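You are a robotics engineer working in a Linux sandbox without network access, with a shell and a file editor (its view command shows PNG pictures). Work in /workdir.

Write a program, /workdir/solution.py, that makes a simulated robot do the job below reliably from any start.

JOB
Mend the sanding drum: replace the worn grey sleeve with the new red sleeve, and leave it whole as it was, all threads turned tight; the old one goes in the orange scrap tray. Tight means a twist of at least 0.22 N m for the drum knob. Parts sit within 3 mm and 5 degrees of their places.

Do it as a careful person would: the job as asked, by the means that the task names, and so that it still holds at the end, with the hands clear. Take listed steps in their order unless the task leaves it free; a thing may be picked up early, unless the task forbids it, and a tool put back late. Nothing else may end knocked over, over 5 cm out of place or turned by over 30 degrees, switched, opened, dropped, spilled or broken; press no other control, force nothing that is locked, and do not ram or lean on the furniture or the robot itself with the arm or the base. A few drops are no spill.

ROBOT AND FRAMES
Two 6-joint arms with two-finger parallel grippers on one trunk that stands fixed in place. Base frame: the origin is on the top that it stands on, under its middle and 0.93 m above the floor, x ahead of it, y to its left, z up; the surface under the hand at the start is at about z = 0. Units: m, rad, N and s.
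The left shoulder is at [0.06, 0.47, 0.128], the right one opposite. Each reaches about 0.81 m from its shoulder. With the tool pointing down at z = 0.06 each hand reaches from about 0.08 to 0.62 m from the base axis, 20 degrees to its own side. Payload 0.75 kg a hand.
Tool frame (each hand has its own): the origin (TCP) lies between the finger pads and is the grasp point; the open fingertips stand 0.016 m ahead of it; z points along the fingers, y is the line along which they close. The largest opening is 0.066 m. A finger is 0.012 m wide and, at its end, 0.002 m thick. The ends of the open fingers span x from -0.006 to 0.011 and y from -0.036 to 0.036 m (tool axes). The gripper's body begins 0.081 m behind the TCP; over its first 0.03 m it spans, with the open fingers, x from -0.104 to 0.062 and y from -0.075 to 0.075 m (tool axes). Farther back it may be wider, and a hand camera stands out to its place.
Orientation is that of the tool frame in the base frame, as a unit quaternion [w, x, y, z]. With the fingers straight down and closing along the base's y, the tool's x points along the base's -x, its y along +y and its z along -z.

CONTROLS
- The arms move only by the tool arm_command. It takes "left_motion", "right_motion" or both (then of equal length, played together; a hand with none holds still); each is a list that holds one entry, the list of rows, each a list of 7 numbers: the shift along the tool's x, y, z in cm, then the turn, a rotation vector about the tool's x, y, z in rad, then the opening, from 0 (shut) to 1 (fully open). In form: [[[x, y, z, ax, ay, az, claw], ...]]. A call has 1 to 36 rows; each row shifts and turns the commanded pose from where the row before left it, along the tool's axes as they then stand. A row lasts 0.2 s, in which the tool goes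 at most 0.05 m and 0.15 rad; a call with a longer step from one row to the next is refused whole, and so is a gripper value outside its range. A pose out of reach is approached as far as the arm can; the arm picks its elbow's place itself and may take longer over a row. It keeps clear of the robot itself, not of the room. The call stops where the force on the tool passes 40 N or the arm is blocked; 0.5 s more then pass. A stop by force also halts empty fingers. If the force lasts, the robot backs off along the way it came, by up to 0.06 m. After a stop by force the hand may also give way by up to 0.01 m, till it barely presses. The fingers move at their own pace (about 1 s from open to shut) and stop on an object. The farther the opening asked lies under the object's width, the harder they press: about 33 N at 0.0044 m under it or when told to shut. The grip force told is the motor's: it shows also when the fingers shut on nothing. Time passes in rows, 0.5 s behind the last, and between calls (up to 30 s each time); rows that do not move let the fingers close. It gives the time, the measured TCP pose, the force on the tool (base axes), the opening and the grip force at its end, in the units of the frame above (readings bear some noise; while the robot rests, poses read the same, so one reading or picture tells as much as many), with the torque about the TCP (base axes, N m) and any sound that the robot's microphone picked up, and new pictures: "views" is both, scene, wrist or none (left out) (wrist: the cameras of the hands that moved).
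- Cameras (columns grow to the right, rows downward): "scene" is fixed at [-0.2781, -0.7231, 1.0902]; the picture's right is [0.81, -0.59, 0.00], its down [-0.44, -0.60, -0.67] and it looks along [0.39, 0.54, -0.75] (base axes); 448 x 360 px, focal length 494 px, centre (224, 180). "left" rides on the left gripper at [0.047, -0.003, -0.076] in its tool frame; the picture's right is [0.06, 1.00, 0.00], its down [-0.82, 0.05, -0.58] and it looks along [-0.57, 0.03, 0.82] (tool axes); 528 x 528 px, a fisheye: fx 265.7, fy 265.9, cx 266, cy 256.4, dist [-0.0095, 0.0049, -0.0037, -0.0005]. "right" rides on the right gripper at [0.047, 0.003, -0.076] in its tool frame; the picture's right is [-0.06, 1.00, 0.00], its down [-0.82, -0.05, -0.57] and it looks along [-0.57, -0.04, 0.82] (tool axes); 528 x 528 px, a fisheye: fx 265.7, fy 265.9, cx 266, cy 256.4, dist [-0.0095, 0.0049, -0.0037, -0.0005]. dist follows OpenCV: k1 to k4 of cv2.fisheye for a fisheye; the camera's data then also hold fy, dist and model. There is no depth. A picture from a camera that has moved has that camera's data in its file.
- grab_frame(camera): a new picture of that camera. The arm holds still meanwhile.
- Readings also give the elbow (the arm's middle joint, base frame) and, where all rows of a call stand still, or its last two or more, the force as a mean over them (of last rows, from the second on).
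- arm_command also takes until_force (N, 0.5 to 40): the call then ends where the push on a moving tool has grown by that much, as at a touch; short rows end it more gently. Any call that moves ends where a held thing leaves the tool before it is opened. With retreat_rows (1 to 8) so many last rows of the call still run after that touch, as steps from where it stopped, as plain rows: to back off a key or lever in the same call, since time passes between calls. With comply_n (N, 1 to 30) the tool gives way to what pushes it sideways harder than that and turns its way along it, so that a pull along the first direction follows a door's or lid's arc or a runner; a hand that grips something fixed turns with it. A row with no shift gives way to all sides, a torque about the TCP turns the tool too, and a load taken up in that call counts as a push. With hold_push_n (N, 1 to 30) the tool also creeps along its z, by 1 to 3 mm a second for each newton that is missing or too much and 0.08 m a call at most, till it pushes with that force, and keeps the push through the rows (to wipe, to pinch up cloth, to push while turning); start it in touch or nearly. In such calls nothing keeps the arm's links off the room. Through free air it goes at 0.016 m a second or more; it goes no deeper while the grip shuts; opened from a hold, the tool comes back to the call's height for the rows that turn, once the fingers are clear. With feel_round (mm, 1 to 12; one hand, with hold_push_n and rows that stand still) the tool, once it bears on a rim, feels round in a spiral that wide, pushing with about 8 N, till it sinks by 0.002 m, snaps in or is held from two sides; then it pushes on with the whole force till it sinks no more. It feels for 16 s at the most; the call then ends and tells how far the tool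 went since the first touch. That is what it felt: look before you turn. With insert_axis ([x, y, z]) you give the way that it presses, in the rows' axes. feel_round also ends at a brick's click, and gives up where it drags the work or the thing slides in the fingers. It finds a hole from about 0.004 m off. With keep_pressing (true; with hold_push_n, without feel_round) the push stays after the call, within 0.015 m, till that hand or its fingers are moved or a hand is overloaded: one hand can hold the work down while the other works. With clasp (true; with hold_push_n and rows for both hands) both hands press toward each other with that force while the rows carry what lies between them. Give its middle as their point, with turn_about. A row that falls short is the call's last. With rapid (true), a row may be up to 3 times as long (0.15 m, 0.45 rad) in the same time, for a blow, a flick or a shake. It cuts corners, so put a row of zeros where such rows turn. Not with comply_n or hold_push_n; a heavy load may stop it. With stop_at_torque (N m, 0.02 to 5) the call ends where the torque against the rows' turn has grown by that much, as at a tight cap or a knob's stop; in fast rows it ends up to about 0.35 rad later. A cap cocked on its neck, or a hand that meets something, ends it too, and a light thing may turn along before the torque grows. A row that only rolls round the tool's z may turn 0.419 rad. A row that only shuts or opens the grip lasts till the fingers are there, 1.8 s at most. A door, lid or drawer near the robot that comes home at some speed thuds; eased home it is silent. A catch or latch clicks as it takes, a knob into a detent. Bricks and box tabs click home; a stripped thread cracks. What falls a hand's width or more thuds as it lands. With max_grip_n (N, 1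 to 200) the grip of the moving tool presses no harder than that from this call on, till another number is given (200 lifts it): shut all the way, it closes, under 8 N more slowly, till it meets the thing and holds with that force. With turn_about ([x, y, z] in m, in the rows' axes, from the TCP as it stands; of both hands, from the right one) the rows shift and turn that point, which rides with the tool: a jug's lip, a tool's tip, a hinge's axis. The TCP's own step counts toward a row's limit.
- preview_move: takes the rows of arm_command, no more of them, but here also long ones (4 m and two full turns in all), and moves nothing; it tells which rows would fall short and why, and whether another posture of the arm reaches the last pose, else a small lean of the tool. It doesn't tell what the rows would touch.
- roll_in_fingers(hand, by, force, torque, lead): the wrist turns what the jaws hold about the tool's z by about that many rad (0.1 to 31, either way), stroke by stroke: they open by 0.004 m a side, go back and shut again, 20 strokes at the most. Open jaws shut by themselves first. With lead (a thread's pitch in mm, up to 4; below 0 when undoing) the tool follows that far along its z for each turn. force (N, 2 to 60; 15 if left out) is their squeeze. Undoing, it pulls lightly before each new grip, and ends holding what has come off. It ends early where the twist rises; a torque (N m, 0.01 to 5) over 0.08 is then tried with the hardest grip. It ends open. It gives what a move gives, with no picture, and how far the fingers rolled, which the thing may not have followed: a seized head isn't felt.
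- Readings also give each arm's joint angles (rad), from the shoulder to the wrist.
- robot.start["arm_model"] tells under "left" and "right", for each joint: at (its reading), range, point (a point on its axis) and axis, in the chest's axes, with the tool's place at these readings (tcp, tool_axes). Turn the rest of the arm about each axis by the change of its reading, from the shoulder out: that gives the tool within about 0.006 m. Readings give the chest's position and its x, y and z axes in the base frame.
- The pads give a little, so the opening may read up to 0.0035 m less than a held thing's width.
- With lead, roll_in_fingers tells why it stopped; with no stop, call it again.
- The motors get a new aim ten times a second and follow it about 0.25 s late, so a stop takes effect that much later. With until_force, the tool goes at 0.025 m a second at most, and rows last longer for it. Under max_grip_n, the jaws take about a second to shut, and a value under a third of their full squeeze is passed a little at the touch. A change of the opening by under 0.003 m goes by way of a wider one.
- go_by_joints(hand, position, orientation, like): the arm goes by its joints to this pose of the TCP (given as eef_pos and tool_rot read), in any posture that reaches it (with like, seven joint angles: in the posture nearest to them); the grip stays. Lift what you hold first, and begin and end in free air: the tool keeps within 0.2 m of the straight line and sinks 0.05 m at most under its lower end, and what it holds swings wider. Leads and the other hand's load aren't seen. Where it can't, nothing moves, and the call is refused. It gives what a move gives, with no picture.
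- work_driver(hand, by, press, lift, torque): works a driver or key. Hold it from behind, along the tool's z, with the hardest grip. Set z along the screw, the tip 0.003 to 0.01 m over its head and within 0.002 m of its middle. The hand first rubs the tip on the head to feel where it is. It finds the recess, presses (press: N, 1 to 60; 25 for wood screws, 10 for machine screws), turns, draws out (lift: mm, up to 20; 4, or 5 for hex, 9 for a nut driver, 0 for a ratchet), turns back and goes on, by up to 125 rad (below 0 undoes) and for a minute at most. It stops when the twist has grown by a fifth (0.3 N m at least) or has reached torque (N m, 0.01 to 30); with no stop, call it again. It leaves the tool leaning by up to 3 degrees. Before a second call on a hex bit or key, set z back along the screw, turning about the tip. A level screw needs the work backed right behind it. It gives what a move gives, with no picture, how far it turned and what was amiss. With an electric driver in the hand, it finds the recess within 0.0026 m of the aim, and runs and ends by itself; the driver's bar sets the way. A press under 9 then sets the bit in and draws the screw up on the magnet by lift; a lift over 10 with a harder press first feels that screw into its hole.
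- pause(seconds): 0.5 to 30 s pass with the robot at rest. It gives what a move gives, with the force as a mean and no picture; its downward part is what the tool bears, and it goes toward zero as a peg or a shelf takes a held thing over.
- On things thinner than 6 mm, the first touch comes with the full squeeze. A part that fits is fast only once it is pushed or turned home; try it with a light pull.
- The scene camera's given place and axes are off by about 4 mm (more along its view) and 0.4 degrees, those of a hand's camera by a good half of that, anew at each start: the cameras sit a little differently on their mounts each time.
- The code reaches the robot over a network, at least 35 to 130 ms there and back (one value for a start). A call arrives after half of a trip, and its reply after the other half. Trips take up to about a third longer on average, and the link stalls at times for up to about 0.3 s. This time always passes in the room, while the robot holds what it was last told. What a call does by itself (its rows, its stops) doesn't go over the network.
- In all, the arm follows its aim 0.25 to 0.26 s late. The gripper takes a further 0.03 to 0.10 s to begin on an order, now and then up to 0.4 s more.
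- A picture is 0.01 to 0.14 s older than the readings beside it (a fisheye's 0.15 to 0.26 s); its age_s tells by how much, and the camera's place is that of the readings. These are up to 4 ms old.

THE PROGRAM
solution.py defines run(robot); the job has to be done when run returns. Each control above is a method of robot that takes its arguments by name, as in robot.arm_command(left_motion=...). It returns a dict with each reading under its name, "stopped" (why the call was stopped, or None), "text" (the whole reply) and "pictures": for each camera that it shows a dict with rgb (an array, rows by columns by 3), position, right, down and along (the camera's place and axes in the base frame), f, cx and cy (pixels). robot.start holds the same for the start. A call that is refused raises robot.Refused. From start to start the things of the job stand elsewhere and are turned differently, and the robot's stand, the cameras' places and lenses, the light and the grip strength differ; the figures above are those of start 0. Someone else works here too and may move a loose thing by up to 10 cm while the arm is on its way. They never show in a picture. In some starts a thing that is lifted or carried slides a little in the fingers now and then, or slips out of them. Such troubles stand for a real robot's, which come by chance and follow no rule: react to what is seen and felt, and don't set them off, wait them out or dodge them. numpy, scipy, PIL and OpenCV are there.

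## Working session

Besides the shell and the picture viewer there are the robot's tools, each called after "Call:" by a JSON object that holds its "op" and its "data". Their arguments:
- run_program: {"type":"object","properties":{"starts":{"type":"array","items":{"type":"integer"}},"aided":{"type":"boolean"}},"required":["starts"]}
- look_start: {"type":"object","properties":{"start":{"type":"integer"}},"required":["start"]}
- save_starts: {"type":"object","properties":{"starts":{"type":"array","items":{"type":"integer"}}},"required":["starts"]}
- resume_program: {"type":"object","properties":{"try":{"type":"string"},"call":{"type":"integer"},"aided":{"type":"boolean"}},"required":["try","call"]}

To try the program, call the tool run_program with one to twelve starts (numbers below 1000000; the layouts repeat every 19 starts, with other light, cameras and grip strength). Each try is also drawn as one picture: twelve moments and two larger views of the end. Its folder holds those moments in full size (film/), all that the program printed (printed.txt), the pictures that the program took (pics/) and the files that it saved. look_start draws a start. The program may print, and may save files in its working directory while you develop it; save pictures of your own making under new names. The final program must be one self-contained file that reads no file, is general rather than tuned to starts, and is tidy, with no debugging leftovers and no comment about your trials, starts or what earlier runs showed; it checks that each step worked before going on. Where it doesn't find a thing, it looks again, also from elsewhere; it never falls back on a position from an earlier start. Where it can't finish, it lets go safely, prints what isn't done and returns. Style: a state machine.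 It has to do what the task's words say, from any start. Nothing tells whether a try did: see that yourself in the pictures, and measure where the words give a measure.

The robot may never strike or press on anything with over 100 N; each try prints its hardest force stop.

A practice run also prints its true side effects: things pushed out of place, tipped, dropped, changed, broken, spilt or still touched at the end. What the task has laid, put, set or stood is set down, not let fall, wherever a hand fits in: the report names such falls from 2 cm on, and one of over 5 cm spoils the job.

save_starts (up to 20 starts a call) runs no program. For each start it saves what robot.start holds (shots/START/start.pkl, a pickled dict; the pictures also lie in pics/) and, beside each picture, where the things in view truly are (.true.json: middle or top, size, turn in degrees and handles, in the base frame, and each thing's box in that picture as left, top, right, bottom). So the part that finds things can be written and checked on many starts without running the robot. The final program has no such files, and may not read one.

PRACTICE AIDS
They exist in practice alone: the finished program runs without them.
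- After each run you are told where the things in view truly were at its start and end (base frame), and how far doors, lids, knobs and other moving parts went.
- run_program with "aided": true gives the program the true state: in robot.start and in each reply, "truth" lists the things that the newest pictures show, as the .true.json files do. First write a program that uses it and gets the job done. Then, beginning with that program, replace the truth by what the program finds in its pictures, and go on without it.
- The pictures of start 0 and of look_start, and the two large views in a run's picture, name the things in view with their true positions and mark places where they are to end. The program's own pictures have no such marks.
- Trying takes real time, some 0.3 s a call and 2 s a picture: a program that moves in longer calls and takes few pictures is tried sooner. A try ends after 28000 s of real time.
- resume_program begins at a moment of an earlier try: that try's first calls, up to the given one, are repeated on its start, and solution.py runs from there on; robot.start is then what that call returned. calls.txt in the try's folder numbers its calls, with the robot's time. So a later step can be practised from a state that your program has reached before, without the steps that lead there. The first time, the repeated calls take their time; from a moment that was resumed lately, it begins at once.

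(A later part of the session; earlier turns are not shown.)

Call:
{"op": "run_program", "data": {"starts": [4013,4014,4015,4016,4017,4018,4019,4020,4022,4025,4028,4030]}}

```text
start 4013: the program ran to its end; ended at 689 s after 422 calls; force stops 0; side effects: none; picture: runs/040_start4013/film.png
truly, at the start (base frame, m): sanding drum stand middle [0.353, 0.065, 0.079], turned -94.0 degrees; new red sleeve middle [0.347, 0.196, 0.03], turned -123.0 degrees; yellow sleeve middle [0.353, 0.065, 0.104], turned -94.0 degrees; flange washer middle [0.353, 0.065, 0.129], turned -94.0 degrees; drum knob middle [0.353, 0.065, 0.146], turned -94.0 degrees; worn grey sleeve middle [0.353, 0.065, 0.066], turned -94.0 degrees; scrap top [0.289, -0.147, 0.015], turned -83.0 degrees; orange scrap tray middle [0.289, -0.147, 0.025], turned -83.0 degrees; sanding drum kit board middle [0.314, 0.077, 0.006], turned -83.0 degrees; sanding drum leaflet middle [0.654, 0.038, 0.133], turned -92.0 degrees
truly, at the end (base frame, m): sanding drum stand middle [0.35, 0.065, 0.079], turned -97.0 degrees; new red sleeve middle [0.35, 0.065, 0.066], turned -129.0 degrees; yellow sleeve middle [0.35, 0.065, 0.104], turned -101.0 degrees; flange washer middle [0.35, 0.066, 0.129], turned -102.0 degrees; drum knob middle [0.35, 0.065, 0.146], turned 44.0 degrees; worn grey sleeve middle [0.289, -0.145, 0.034], turned -93.0 degrees; scrap top [0.289, -0.147, 0.015], turned -83.0 degrees; long cardboard box middle [0.34, -0.68, 0.1], turned -178.0 degrees; orange scrap tray middle [0.289, -0.147, 0.025], turned -83.0 degrees; spare bar lamp middle [0.128, 0.767, 0.011], turned -172.0 degrees; sanding drum kit board middle [0.314, 0.078, 0.006], turned -83.0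 degrees
Done: the drum has its new sleeve, the knob is tight and the worn sleeve is in the tray.

start 4014: the program ran to its end; ended at 676 s after 407 calls; force stops 0; side effects: none; picture: runs/040_start4014/film.png
truly, at the start (base frame, m): sanding drum stand middle [0.38, -0.182, 0.079], turned -129.0 degrees; new red sleeve middle [0.399, 0.028, 0.03], turned -110.0 degrees; yellow sleeve middle [0.38, -0.182, 0.104], turned -129.0 degrees; flange washer middle [0.38, -0.182, 0.129], turned -129.0 degrees; drum knob middle [0.38, -0.182, 0.146], turned -129.0 degrees; worn grey sleeve middle [0.38, -0.182, 0.066], turned -129.0 degrees; scrap top [0.342, -0.36, 0.015], turned -83.0 degrees; orange scrap tray middle [0.342, -0.36, 0.025], turned -83.0 degrees; sanding drum kit board middle [0.367, -0.136, 0.006], turned -83.0 degrees; spare bar lamp middle [0.177, 0.667, 0.011], turned -172.0 degrees
truly, at the end (base frame, m): sanding drum stand middle [0.381, -0.183, 0.079], turned -130.0 degrees; new red sleeve middle [0.38, -0.183, 0.066], turned -113.0 degrees; yellow sleeve middle [0.381, -0.183, 0.104], turned -130.0 degrees; flange washer middle [0.38, -0.183, 0.129], turned -132.0 degrees; drum knob middle [0.381, -0.183, 0.146], turned 22.0 degrees; worn grey sleeve middle [0.342, -0.36, 0.034], turned -128.0 degrees; scrap top [0.342, -0.36, 0.015], turned -83.0 degrees; orange scrap tray middle [0.342, -0.36, 0.025], turned -83.0 degrees; long cardboard box middle [0.39, -0.78, 0.1], turned -178.0 degrees; sanding drum kit board middle [0.367, -0.136, 0.006], turned -83.0 degrees
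Done: the drum has its new sleeve, the knob is tight and the worn sleeve is in the tray.

start 4015: the program ran to its end; ended at 687 s after 415 calls; force stops 0; side effects: none; picture: runs/040_start4015/film.png
truly, at the start (base frame, m): sanding drum stand middle [0.318, -0.123, 0.079], turned -45.0 degrees; new red sleeve middle [0.17, 0.162, 0.03], turned -125.0 degrees; yellow sleeve middle [0.318, -0.123, 0.104], turned -45.0 degrees; flange washer middle [0.318, -0.123, 0.129], turned -45.0 degrees; drum knob middle [0.318, -0.123, 0.146], turned -45.0 degrees; worn grey sleeve middle [0.318, -0.123, 0.066], turned -45.0 degrees; scrap top [0.213, -0.283, 0.015], turned -92.0 degrees; orange scrap tray middle [0.213, -0.283, 0.025], turned -92.0 degrees; sanding drum kit board middle [0.269, -0.065, 0.006], turned -92.0 degrees; sanding drum leaflet middle [0.558, 0.019, 0.133], turned -94.0 degrees; spare bar lamp middle [0.128, 0.717, 0.011], turned -172.0 degrees
truly, at the end (base frame, m): sanding drum stand middle [0.318, -0.123, 0.079], turned -46.0 degrees; new red sleeve middle [0.318, -0.123, 0.066], turned -126.0 degrees; yellow sleeve middle [0.318, -0.122, 0.104], turned -50.0 degrees; flange washer middle [0.318, -0.122, 0.129], turned -44.0 degrees; drum knob middle [0.318, -0.123, 0.146], turned 99.0 degrees; worn grey sleeve middle [0.211, -0.283, 0.034], turned -43.0 degrees; scrap top [0.213, -0.283, 0.015], turned -92.0 degrees; orange scrap tray middle [0.213, -0.283, 0.025], turned -92.0 degrees; long cardboard box middle [0.34, -0.73, 0.1], turned -178.0 degrees; spare bar lamp middle [0.128, 0.717, 0.011], turned -172.0 degrees; sanding drum kit board middle [0.269, -0.065, 0.006], turned -92.0 degrees
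Done: the drum has its new sleeve, the knob is tight and the worn sleeve is in the tray.

start 4016: the program ran to its end; ended at 678 s after 405 calls; force stops 0; side effects: none; picture: runs/040_start4016/film.png
truly, at the start (base frame, m): sanding drum stand middle [0.273, 0.013, 0.079], turned -82.0 degrees; new red sleeve middle [0.212, 0.158, 0.03], turned -149.0 degrees; yellow sleeve middle [0.273, 0.013, 0.104], turned -82.0 degrees; flange washer middle [0.273, 0.013, 0.129], turned -82.0 degrees; drum knob middle [0.273, 0.013, 0.146], turned -82.0 degrees; worn grey sleeve middle [0.273, 0.013, 0.066], turned -82.0 degrees; scrap top [0.264, -0.173, 0.015], turned -88.0 degrees; orange scrap tray middle [0.264, -0.173, 0.025], turned -88.0 degrees; sanding drum kit board middle [0.305, 0.049, 0.006], turned -88.0 degrees; sanding drum leaflet middle [0.614, -0.033, 0.133], turned -82.0 degrees
truly, at the end (base frame, m): sanding drum stand middle [0.273, 0.014, 0.079], turned -81.0 degrees; new red sleeve middle [0.272, 0.014, 0.066], turned -152.0 degrees; yellow sleeve middle [0.273, 0.014, 0.104], turned -84.0 degrees; flange washer middle [0.273, 0.015, 0.129], turned -84.0 degrees; drum knob middle [0.273, 0.014, 0.146], turned 35.0 degrees; worn grey sleeve middle [0.264, -0.173, 0.034], turned -81.0 degrees; scrap top [0.264, -0.173, 0.015], turned -88.0 degrees; long cardboard box middle [0.34, -0.68, 0.1], turned -178.0 degrees; orange scrap tray middle [0.264, -0.173, 0.025], turned -88.0 degrees; spare bar lamp middle [0.128, 0.767, 0.011], turned -172.0 degrees
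Done: the drum has its new sleeve, the knob is tight and the worn sleeve is in the tray.

start 4017: the program ran to its end; ended at 652 s after 382 calls; force stops 0; side effects: none; picture: runs/040_start4017/film.png
truly, at the start (base frame, m): sanding drum stand middle [0.275, -0.12, 0.079], turned -110.0 degrees; new red sleeve middle [0.18, 0.129, 0.03], turned -148.0 degrees; yellow sleeve middle [0.275, -0.12, 0.104], turned -110.0 degrees; flange washer middle [0.275, -0.12, 0.129], turned -110.0 degrees; drum knob middle [0.275, -0.12, 0.146], turned -110.0 degrees; worn grey sleeve middle [0.275, -0.12, 0.066], turned -110.0 degrees; scrap top [0.207, -0.277, 0.015], turned -92.0 degrees; orange scrap tray middle [0.207, -0.277, 0.025], turned -92.0 degrees; long cardboard box middle [0.34, -0.73, 0.1], turned -178.0 degrees; sanding drum kit board middle [0.264, -0.058, 0.006], turned -92.0 degrees
truly, at the end (base frame, m): sanding drum stand middle [0.275, -0.121, 0.079], turned -111.0 degrees; new red sleeve middle [0.275, -0.121, 0.066], turned -150.0 degrees; yellow sleeve middle [0.276, -0.121, 0.104], turned -114.0 degrees; flange washer middle [0.276, -0.121, 0.129], turned -119.0 degrees; drum knob middle [0.275, -0.121, 0.146], turned -82.0 degrees; worn grey sleeve middle [0.207, -0.276, 0.034], turned -110.0 degrees; scrap top [0.207, -0.277, 0.015], turned -92.0 degrees; orange scrap tray middle [0.207, -0.277, 0.025], turned -92.0 degrees; long cardboard box middle [0.34, -0.73, 0.1], turned -178.0 degrees; spare bar lamp middle [0.128, 0.717, 0.011], turned -172.0 degrees
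truly, parts that move: end chest top drawer slides from 0 (shut) to 420 (open) mm: 0 at the start, 0 to 0 on the way, 0 at the end
Done: the drum has its new sleeve, the knob is tight and the worn sleeve is in the tray.

start 4018: the program ran to its end; ended at 706 s after 460 calls; force stops 0; side effects: none; picture: runs/040_start4018/film.png
truly, at the start (base frame, m): sanding drum stand middle [0.282, -0.033, 0.079], turned -87.0 degrees; new red sleeve middle [0.171, 0.103, 0.03], turned 110.0 degrees; yellow sleeve middle [0.282, -0.033, 0.104], turned -87.0 degrees; flange washer middle [0.282, -0.033, 0.129], turned -87.0 degrees; drum knob middle [0.282, -0.033, 0.146], turned -87.0 degrees; worn grey sleeve middle [0.282, -0.033, 0.066], turned -87.0 degrees; scrap top [0.254, -0.205, 0.015], turned -84.0 degrees; orange scrap tray middle [0.254, -0.205, 0.025], turned -84.0 degrees; sanding drum kit board middle [0.28, 0.019, 0.006], turned -84.0 degrees; sanding drum leaflet middle [0.631, 0.073, 0.133], turned -86.0 degrees
truly, at the end (base frame, m): sanding drum stand middle [0.286, -0.047, 0.079], turned -103.0 degrees; new red sleeve middle [0.286, -0.047, 0.066], turned 92.0 degrees; yellow sleeve middle [0.286, -0.047, 0.104], turned 176.0 degrees; flange washer middle [0.286, -0.047, 0.129], turned -108.0 degrees; drum knob middle [0.286, -0.047, 0.146], turned -28.0 degrees; worn grey sleeve middle [0.254, -0.203, 0.034], turned -86.0 degrees; scrap top [0.254, -0.205, 0.015], turned -84.0 degrees; long cardboard box middle [0.34, -0.68, 0.1], turned -178.0 degrees; orange scrap tray middle [0.254, -0.205, 0.025], turned -84.0 degrees; spare bar lamp middle [0.128, 0.767, 0.011], turned -172.0 degrees; end chest top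 drawer middle [0.114, -0.58, -0.145], slid to 0.0 (shut 0.0, open 0.42)
truly, parts that move: end chest top drawer slides from 0 (shut) to 420 (open) mm: 0 at the start, 0 to 0 on the way, 0 at the end
Trouble in fetch: the yellow is not where it was
Done: the drum has its new sleeve, the knob is tight and the worn sleeve is in the tray.

start 4019: the program ran to its end; ended at 600 s after 371 calls; force stops 0; side effects: none; picture: runs/040_start4019/film.png
truly, at the start (base frame, m): sanding drum stand middle [0.257, 0.017, 0.079], turned -87.0 degrees; new red sleeve middle [0.308, 0.153, 0.03], turned -76.0 degrees; yellow sleeve middle [0.257, 0.017, 0.104], turned -87.0 degrees; flange washer middle [0.257, 0.017, 0.129], turned -87.0 degrees; drum knob middle [0.257, 0.017, 0.146], turned -87.0 degrees; worn grey sleeve middle [0.257, 0.017, 0.066], turned -87.0 degrees; scrap top [0.283, -0.172, 0.015], turned -81.0 degrees; orange scrap tray middle [0.283, -0.172, 0.025], turned -81.0 degrees; sanding drum kit board middle [0.296, 0.053, 0.006], turned -81.0 degrees; sanding drum leaflet middle [0.645, 0.062, 0.133], turned -86.0 degrees
truly, at the end (base frame, m): sanding drum stand middle [0.257, 0.017, 0.079], turned -88.0 degrees; new red sleeve middle [0.258, 0.017, 0.066], turned -82.0 degrees; yellow sleeve middle [0.257, 0.017, 0.104], turned -91.0 degrees; flange washer middle [0.257, 0.017, 0.129], turned -93.0 degrees; drum knob middle [0.257, 0.017, 0.146], turned -86.0 degrees; worn grey sleeve middle [0.283, -0.172, 0.034], turned -87.0 degrees; scrap top [0.283, -0.172, 0.015], turned -80.0 degrees; long cardboard box middle [0.39, -0.68, 0.1], turned -178.0 degrees; orange scrap tray middle [0.283, -0.172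, 0.025], turned -80.0 degrees; spare bar lamp middle [0.177, 0.767, 0.011], turned -172.0 degrees; end chest top drawer middle [0.164, -0.58, -0.145], slid to 0.0 (shut 0.0, open 0.42)
truly, parts that move: end chest top drawer slides from 0 (shut) to 420 (open) mm: 0 at the start, 0 to 0 on the way, 0 at the end
Done: the drum has its new sleeve, the knob is tight and the worn sleeve is in the tray.

start 4020: the program ran to its end; ended at 678 s after 436 calls; force stops 0; side effects: none; picture: runs/040_start4020/film.png
truly, at the start (base frame, m): sanding drum stand middle [0.289, -0.001, 0.079], turned -73.0 degrees; new red sleeve middle [0.182, 0.222, 0.03], turned -8.0 degrees; yellow sleeve middle [0.289, -0.001, 0.104], turned -73.0 degrees; flange washer middle [0.289, -0.001, 0.129], turned -73.0 degrees; drum knob middle [0.289, -0.001, 0.146], turned -73.0 degrees; worn grey sleeve middle [0.289, -0.001, 0.066], turned -73.0 degrees; scrap top [0.213, -0.189, 0.015], turned -95.0 degrees; orange scrap tray middle [0.213, -0.189, 0.025], turned -95.0 degrees; sanding drum kit board middle [0.281, 0.026, 0.006], turned -95.0 degrees; sanding drum leaflet middle [0.591, -0.021, 0.133], turned -86.0 degrees
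truly, at the end (base frame, m): sanding drum stand middle [0.291, -0.006, 0.079], turned -78.0 degrees; new red sleeve middle [0.29, -0.006, 0.066], turned -17.0 degrees; yellow sleeve middle [0.29, -0.006, 0.104], turned -80.0 degrees; flange washer middle [0.29, -0.006, 0.129], turned -78.0 degrees; drum knob middle [0.291, -0.006, 0.146], turned 40.0 degrees; worn grey sleeve middle [0.214, -0.19, 0.034], turned -70.0 degrees; scrap top [0.213, -0.189, 0.015], turned -95.0 degrees; long cardboard box middle [0.29, -0.68, 0.1], turned -178.0 degrees; orange scrap tray middle [0.213, -0.189, 0.025], turned -95.0 degrees
Done: the drum has its new sleeve, the knob is tight and the worn sleeve is in the tray.

start 4022: the program ran to its end; ended at 686 s after 428 calls; force stops 0; side effects: none; picture: runs/040_start4022/film.png
truly, at the start (base frame, m): sanding drum stand middle [0.34, -0.064, 0.079], turned -90.0 degrees; new red sleeve middle [0.243, 0.068, 0.03], turned 22.0 degrees; yellow sleeve middle [0.34, -0.064, 0.104], turned -90.0 degrees; flange washer middle [0.34, -0.064, 0.129], turned -90.0 degrees; drum knob middle [0.34, -0.064, 0.146], turned -90.0 degrees; worn grey sleeve middle [0.34, -0.064, 0.066], turned -90.0 degrees; scrap top [0.179, -0.062, 0.015], turned 106.0 degrees; sanding drum kit board middle [0.283, -0.036, 0.006], turned -83.0 degrees; orange scrap tray middle [0.179, -0.062, 0.025], turned 106.0 degrees; sanding drum leaflet middle [0.626, -0.099, 0.133], turned -90.0 degrees
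truly, at the end (base frame, m): sanding drum stand middle [0.34, -0.067, 0.079], turned -94.0 degrees; new red sleeve middle [0.34, -0.068, 0.066], turned 17.0 degrees; yellow sleeve middle [0.34, -0.067, 0.104], turned -98.0 degrees; flange washer middle [0.34, -0.067, 0.129], turned -125.0 degrees; drum knob middle [0.34, -0.067, 0.146], turned -33.0 degrees; worn grey sleeve middle [0.18, -0.062, 0.034], turned -90.0 degrees; scrap top [0.179, -0.062, 0.015], turned 106.0 degrees; long cardboard box middle [0.34, -0.73, 0.1], turned -178.0 degrees; spare bar lamp middle [0.128, 0.717, 0.011], turned -172.0 degrees
Trouble in fetch: the washer is not where it was
Done: the drum has its new sleeve, the knob is tight and the worn sleeve is in the tray.

start 4025: the program ran to its end; ended at 736 s after 442 calls; force stops 0; side effects: none; picture: runs/040_start4025/film.png
truly, at the start (base frame, m): sanding drum stand middle [0.371, 0.067, 0.079], turned -86.0 degrees; new red sleeve middle [0.221, 0.134, 0.03], turned -113.0 degrees; yellow sleeve middle [0.371, 0.067, 0.104], turned -86.0 degrees; flange washer middle [0.371, 0.067, 0.129], turned -86.0 degrees; drum knob middle [0.371, 0.067, 0.146], turned -86.0 degrees; worn grey sleeve middle [0.371, 0.067, 0.066], turned -86.0 degrees; scrap top [0.294, -0.164, 0.015], turned -89.0 degrees; orange scrap tray middle [0.294, -0.164, 0.025], turned -89.0 degrees; sanding drum kit board middle [0.341, 0.057, 0.006], turned -89.0 degrees; sanding drum leaflet middle [0.663, 0.013, 0.133], turned -91.0 degrees
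truly, at the end (base frame, m): sanding drum stand middle [0.372, 0.067, 0.079], turned -87.0 degrees; new red sleeve middle [0.372, 0.066, 0.066], turned -103.0 degrees; yellow sleeve middle [0.372, 0.066, 0.104], turned -90.0 degrees; flange washer middle [0.372, 0.066, 0.129], turned -45.0 degrees; drum knob middle [0.372, 0.067, 0.146], turned 48.0 degrees; worn grey sleeve middle [0.292, -0.163, 0.034], turned -78.0 degrees; scrap top [0.294, -0.164, 0.015], turned -89.0 degrees; long cardboard box middle [0.34, -0.68, 0.1], turned -178.0 degrees; orange scrap tray middle [0.294, -0.164, 0.025], turned -89.0 degrees; spare bar lamp middle [0.128, 0.767, 0.011], turned -172.0 degrees
Trouble in fetch: the washer is not where it was
Done: the drum has its new sleeve, the knob is tight and the worn sleeve is in the tray.

start 4028: the program ran to its end; ended at 675 s after 424 calls; force stops 0; side effects: none; picture: runs/040_start4028/film.png
truly, at the start (base frame, m): sanding drum stand middle [0.276, -0.001, 0.079], turned -52.0 degrees; new red sleeve middle [0.129, 0.009, 0.03], turned 23.0 degrees; yellow sleeve middle [0.276, -0.001, 0.104], turned -52.0 degrees; flange washer middle [0.276, -0.001, 0.129], turned -52.0 degrees; drum knob middle [0.276, -0.001, 0.146], turned -52.0 degrees; worn grey sleeve middle [0.276, -0.001, 0.066], turned -52.0 degrees; scrap top [0.208, -0.199, 0.015], turned -86.0 degrees; sanding drum kit board middle [0.243, 0.024, 0.006], turned -86.0 degrees; orange scrap tray middle [0.208, -0.199, 0.025], turned -86.0 degrees; sanding drum leaflet middle [0.605, -0.107, 0.133], turned -92.0 degrees
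truly, at the end (base frame, m): sanding drum stand middle [0.277, 0.001, 0.079], turned -53.0 degrees; new red sleeve middle [0.277, 0.0, 0.066], turned 17.0 degrees; yellow sleeve middle [0.277, 0.0, 0.104], turned -57.0 degrees; flange washer middle [0.276, 0.001, 0.129], turned -60.0 degrees; drum knob middle [0.277, 0.001, 0.146], turned 93.0 degrees; worn grey sleeve middle [0.206, -0.198, 0.034], turned -51.0 degrees; scrap top [0.207, -0.199, 0.015], turned -86.0 degrees; long cardboard box middle [0.29, -0.73, 0.1], turned -178.0 degrees; orange scrap tray middle [0.207, -0.199, 0.025], turned -86.0 degrees; spare bar lamp middle [0.078, 0.717, 0.011], turned -172.0 degrees
Done: the drum has its new sleeve, the knob is tight and the worn sleeve is in the tray.

start 4030: the program ran to its end; ended at 688 s after 429 calls; force stops 0; side effects: none; picture: runs/040_start4030/film.png
truly, at the start (base frame, m): sanding drum stand middle [0.374, -0.027, 0.079], turned -107.0 degrees; new red sleeve middle [0.278, 0.154, 0.03], turned -12.0 degrees; yellow sleeve middle [0.374, -0.027, 0.104], turned -107.0 degrees; flange washer middle [0.374, -0.027, 0.129], turned -107.0 degrees; drum knob middle [0.374, -0.027, 0.146], turned -107.0 degrees; worn grey sleeve middle [0.374, -0.027, 0.066], turned -107.0 degrees; scrap top [0.257, -0.238, 0.015], turned -97.0 degrees; orange scrap tray middle [0.257, -0.238, 0.025], turned -97.0 degrees; sanding drum kit board middle [0.333, -0.026, 0.006], turned -97.0 degrees; sanding drum leaflet middle [0.676, 0.099, 0.133], turned -91.0 degrees
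truly, at the end (base frame, m): sanding drum stand middle [0.372, -0.033, 0.079], turned -114.0 degrees; new red sleeve middle [0.372, -0.033, 0.066], turned -21.0 degrees; yellow sleeve middle [0.372, -0.033, 0.104], turned -114.0 degrees; flange washer middle [0.371, -0.033, 0.129], turned -126.0 degrees; drum knob middle [0.372, -0.033, 0.146], turned 30.0 degrees; worn grey sleeve middle [0.256, -0.238, 0.034], turned -107.0 degrees; scrap top [0.257, -0.238, 0.015], turned -97.0 degrees; long cardboard box middle [0.39, -0.68, 0.1], turned -178.0 degrees; orange scrap tray middle [0.257, -0.238, 0.025], turned -97.0 degrees
Done: the drum has its new sleeve, the knob is tight and the worn sleeve is in the tray.
```

View /workdir/runs/040_start4018/film.png

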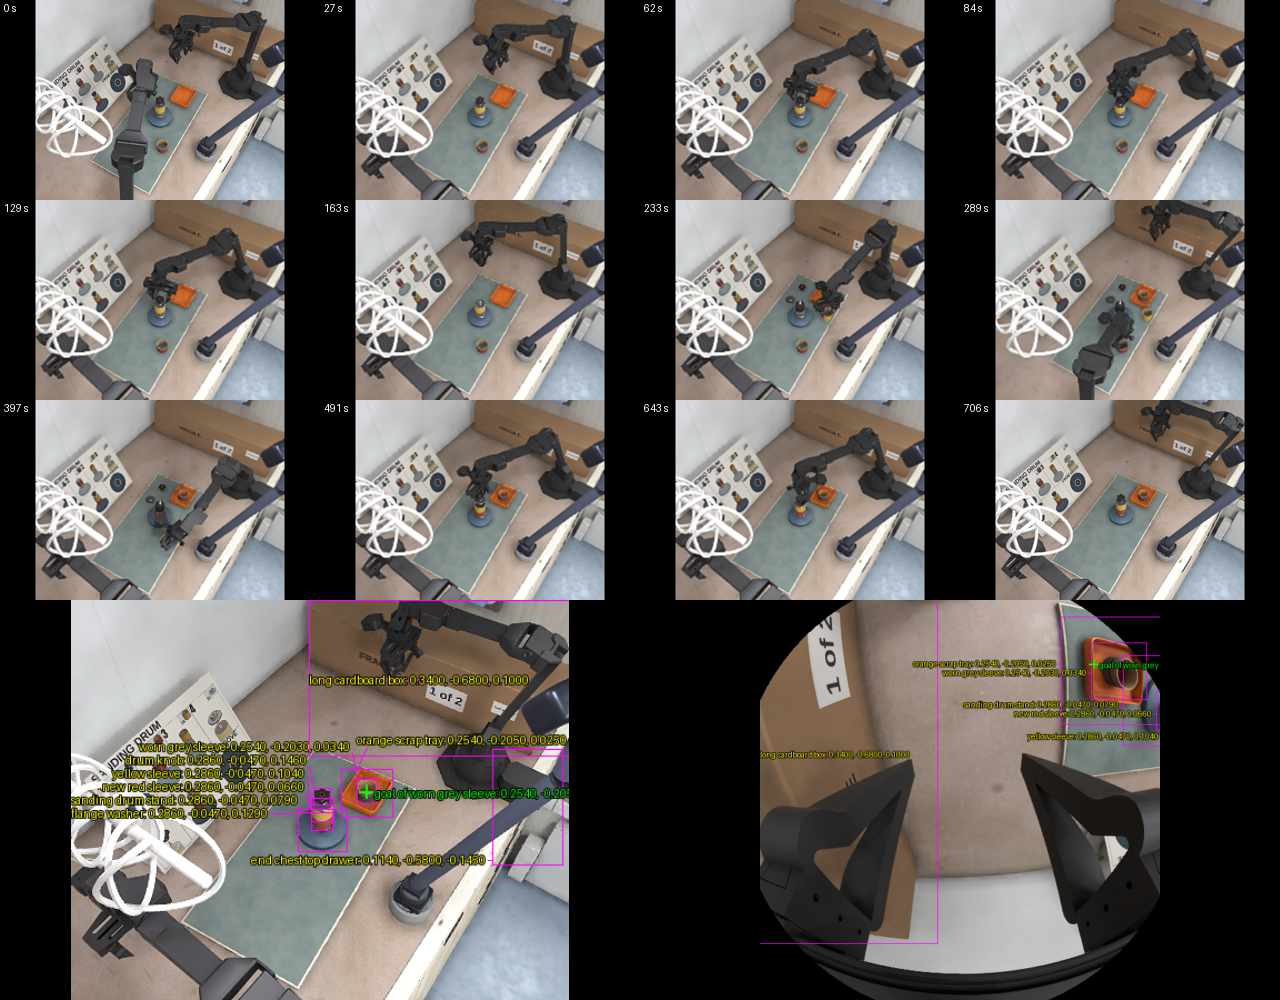

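```bash
cd /workdir && md5sum solution.py runs/040_start4018/solution.py && grep -c "dev hook\|pickle\|truth" solution.py
```

```text
d7612c04f30671e79dcbf2fb88ee8f68  solution.py
d7612c04f30671e79dcbf2fb88ee8f68  runs/040_start4018/solution.py
0
```

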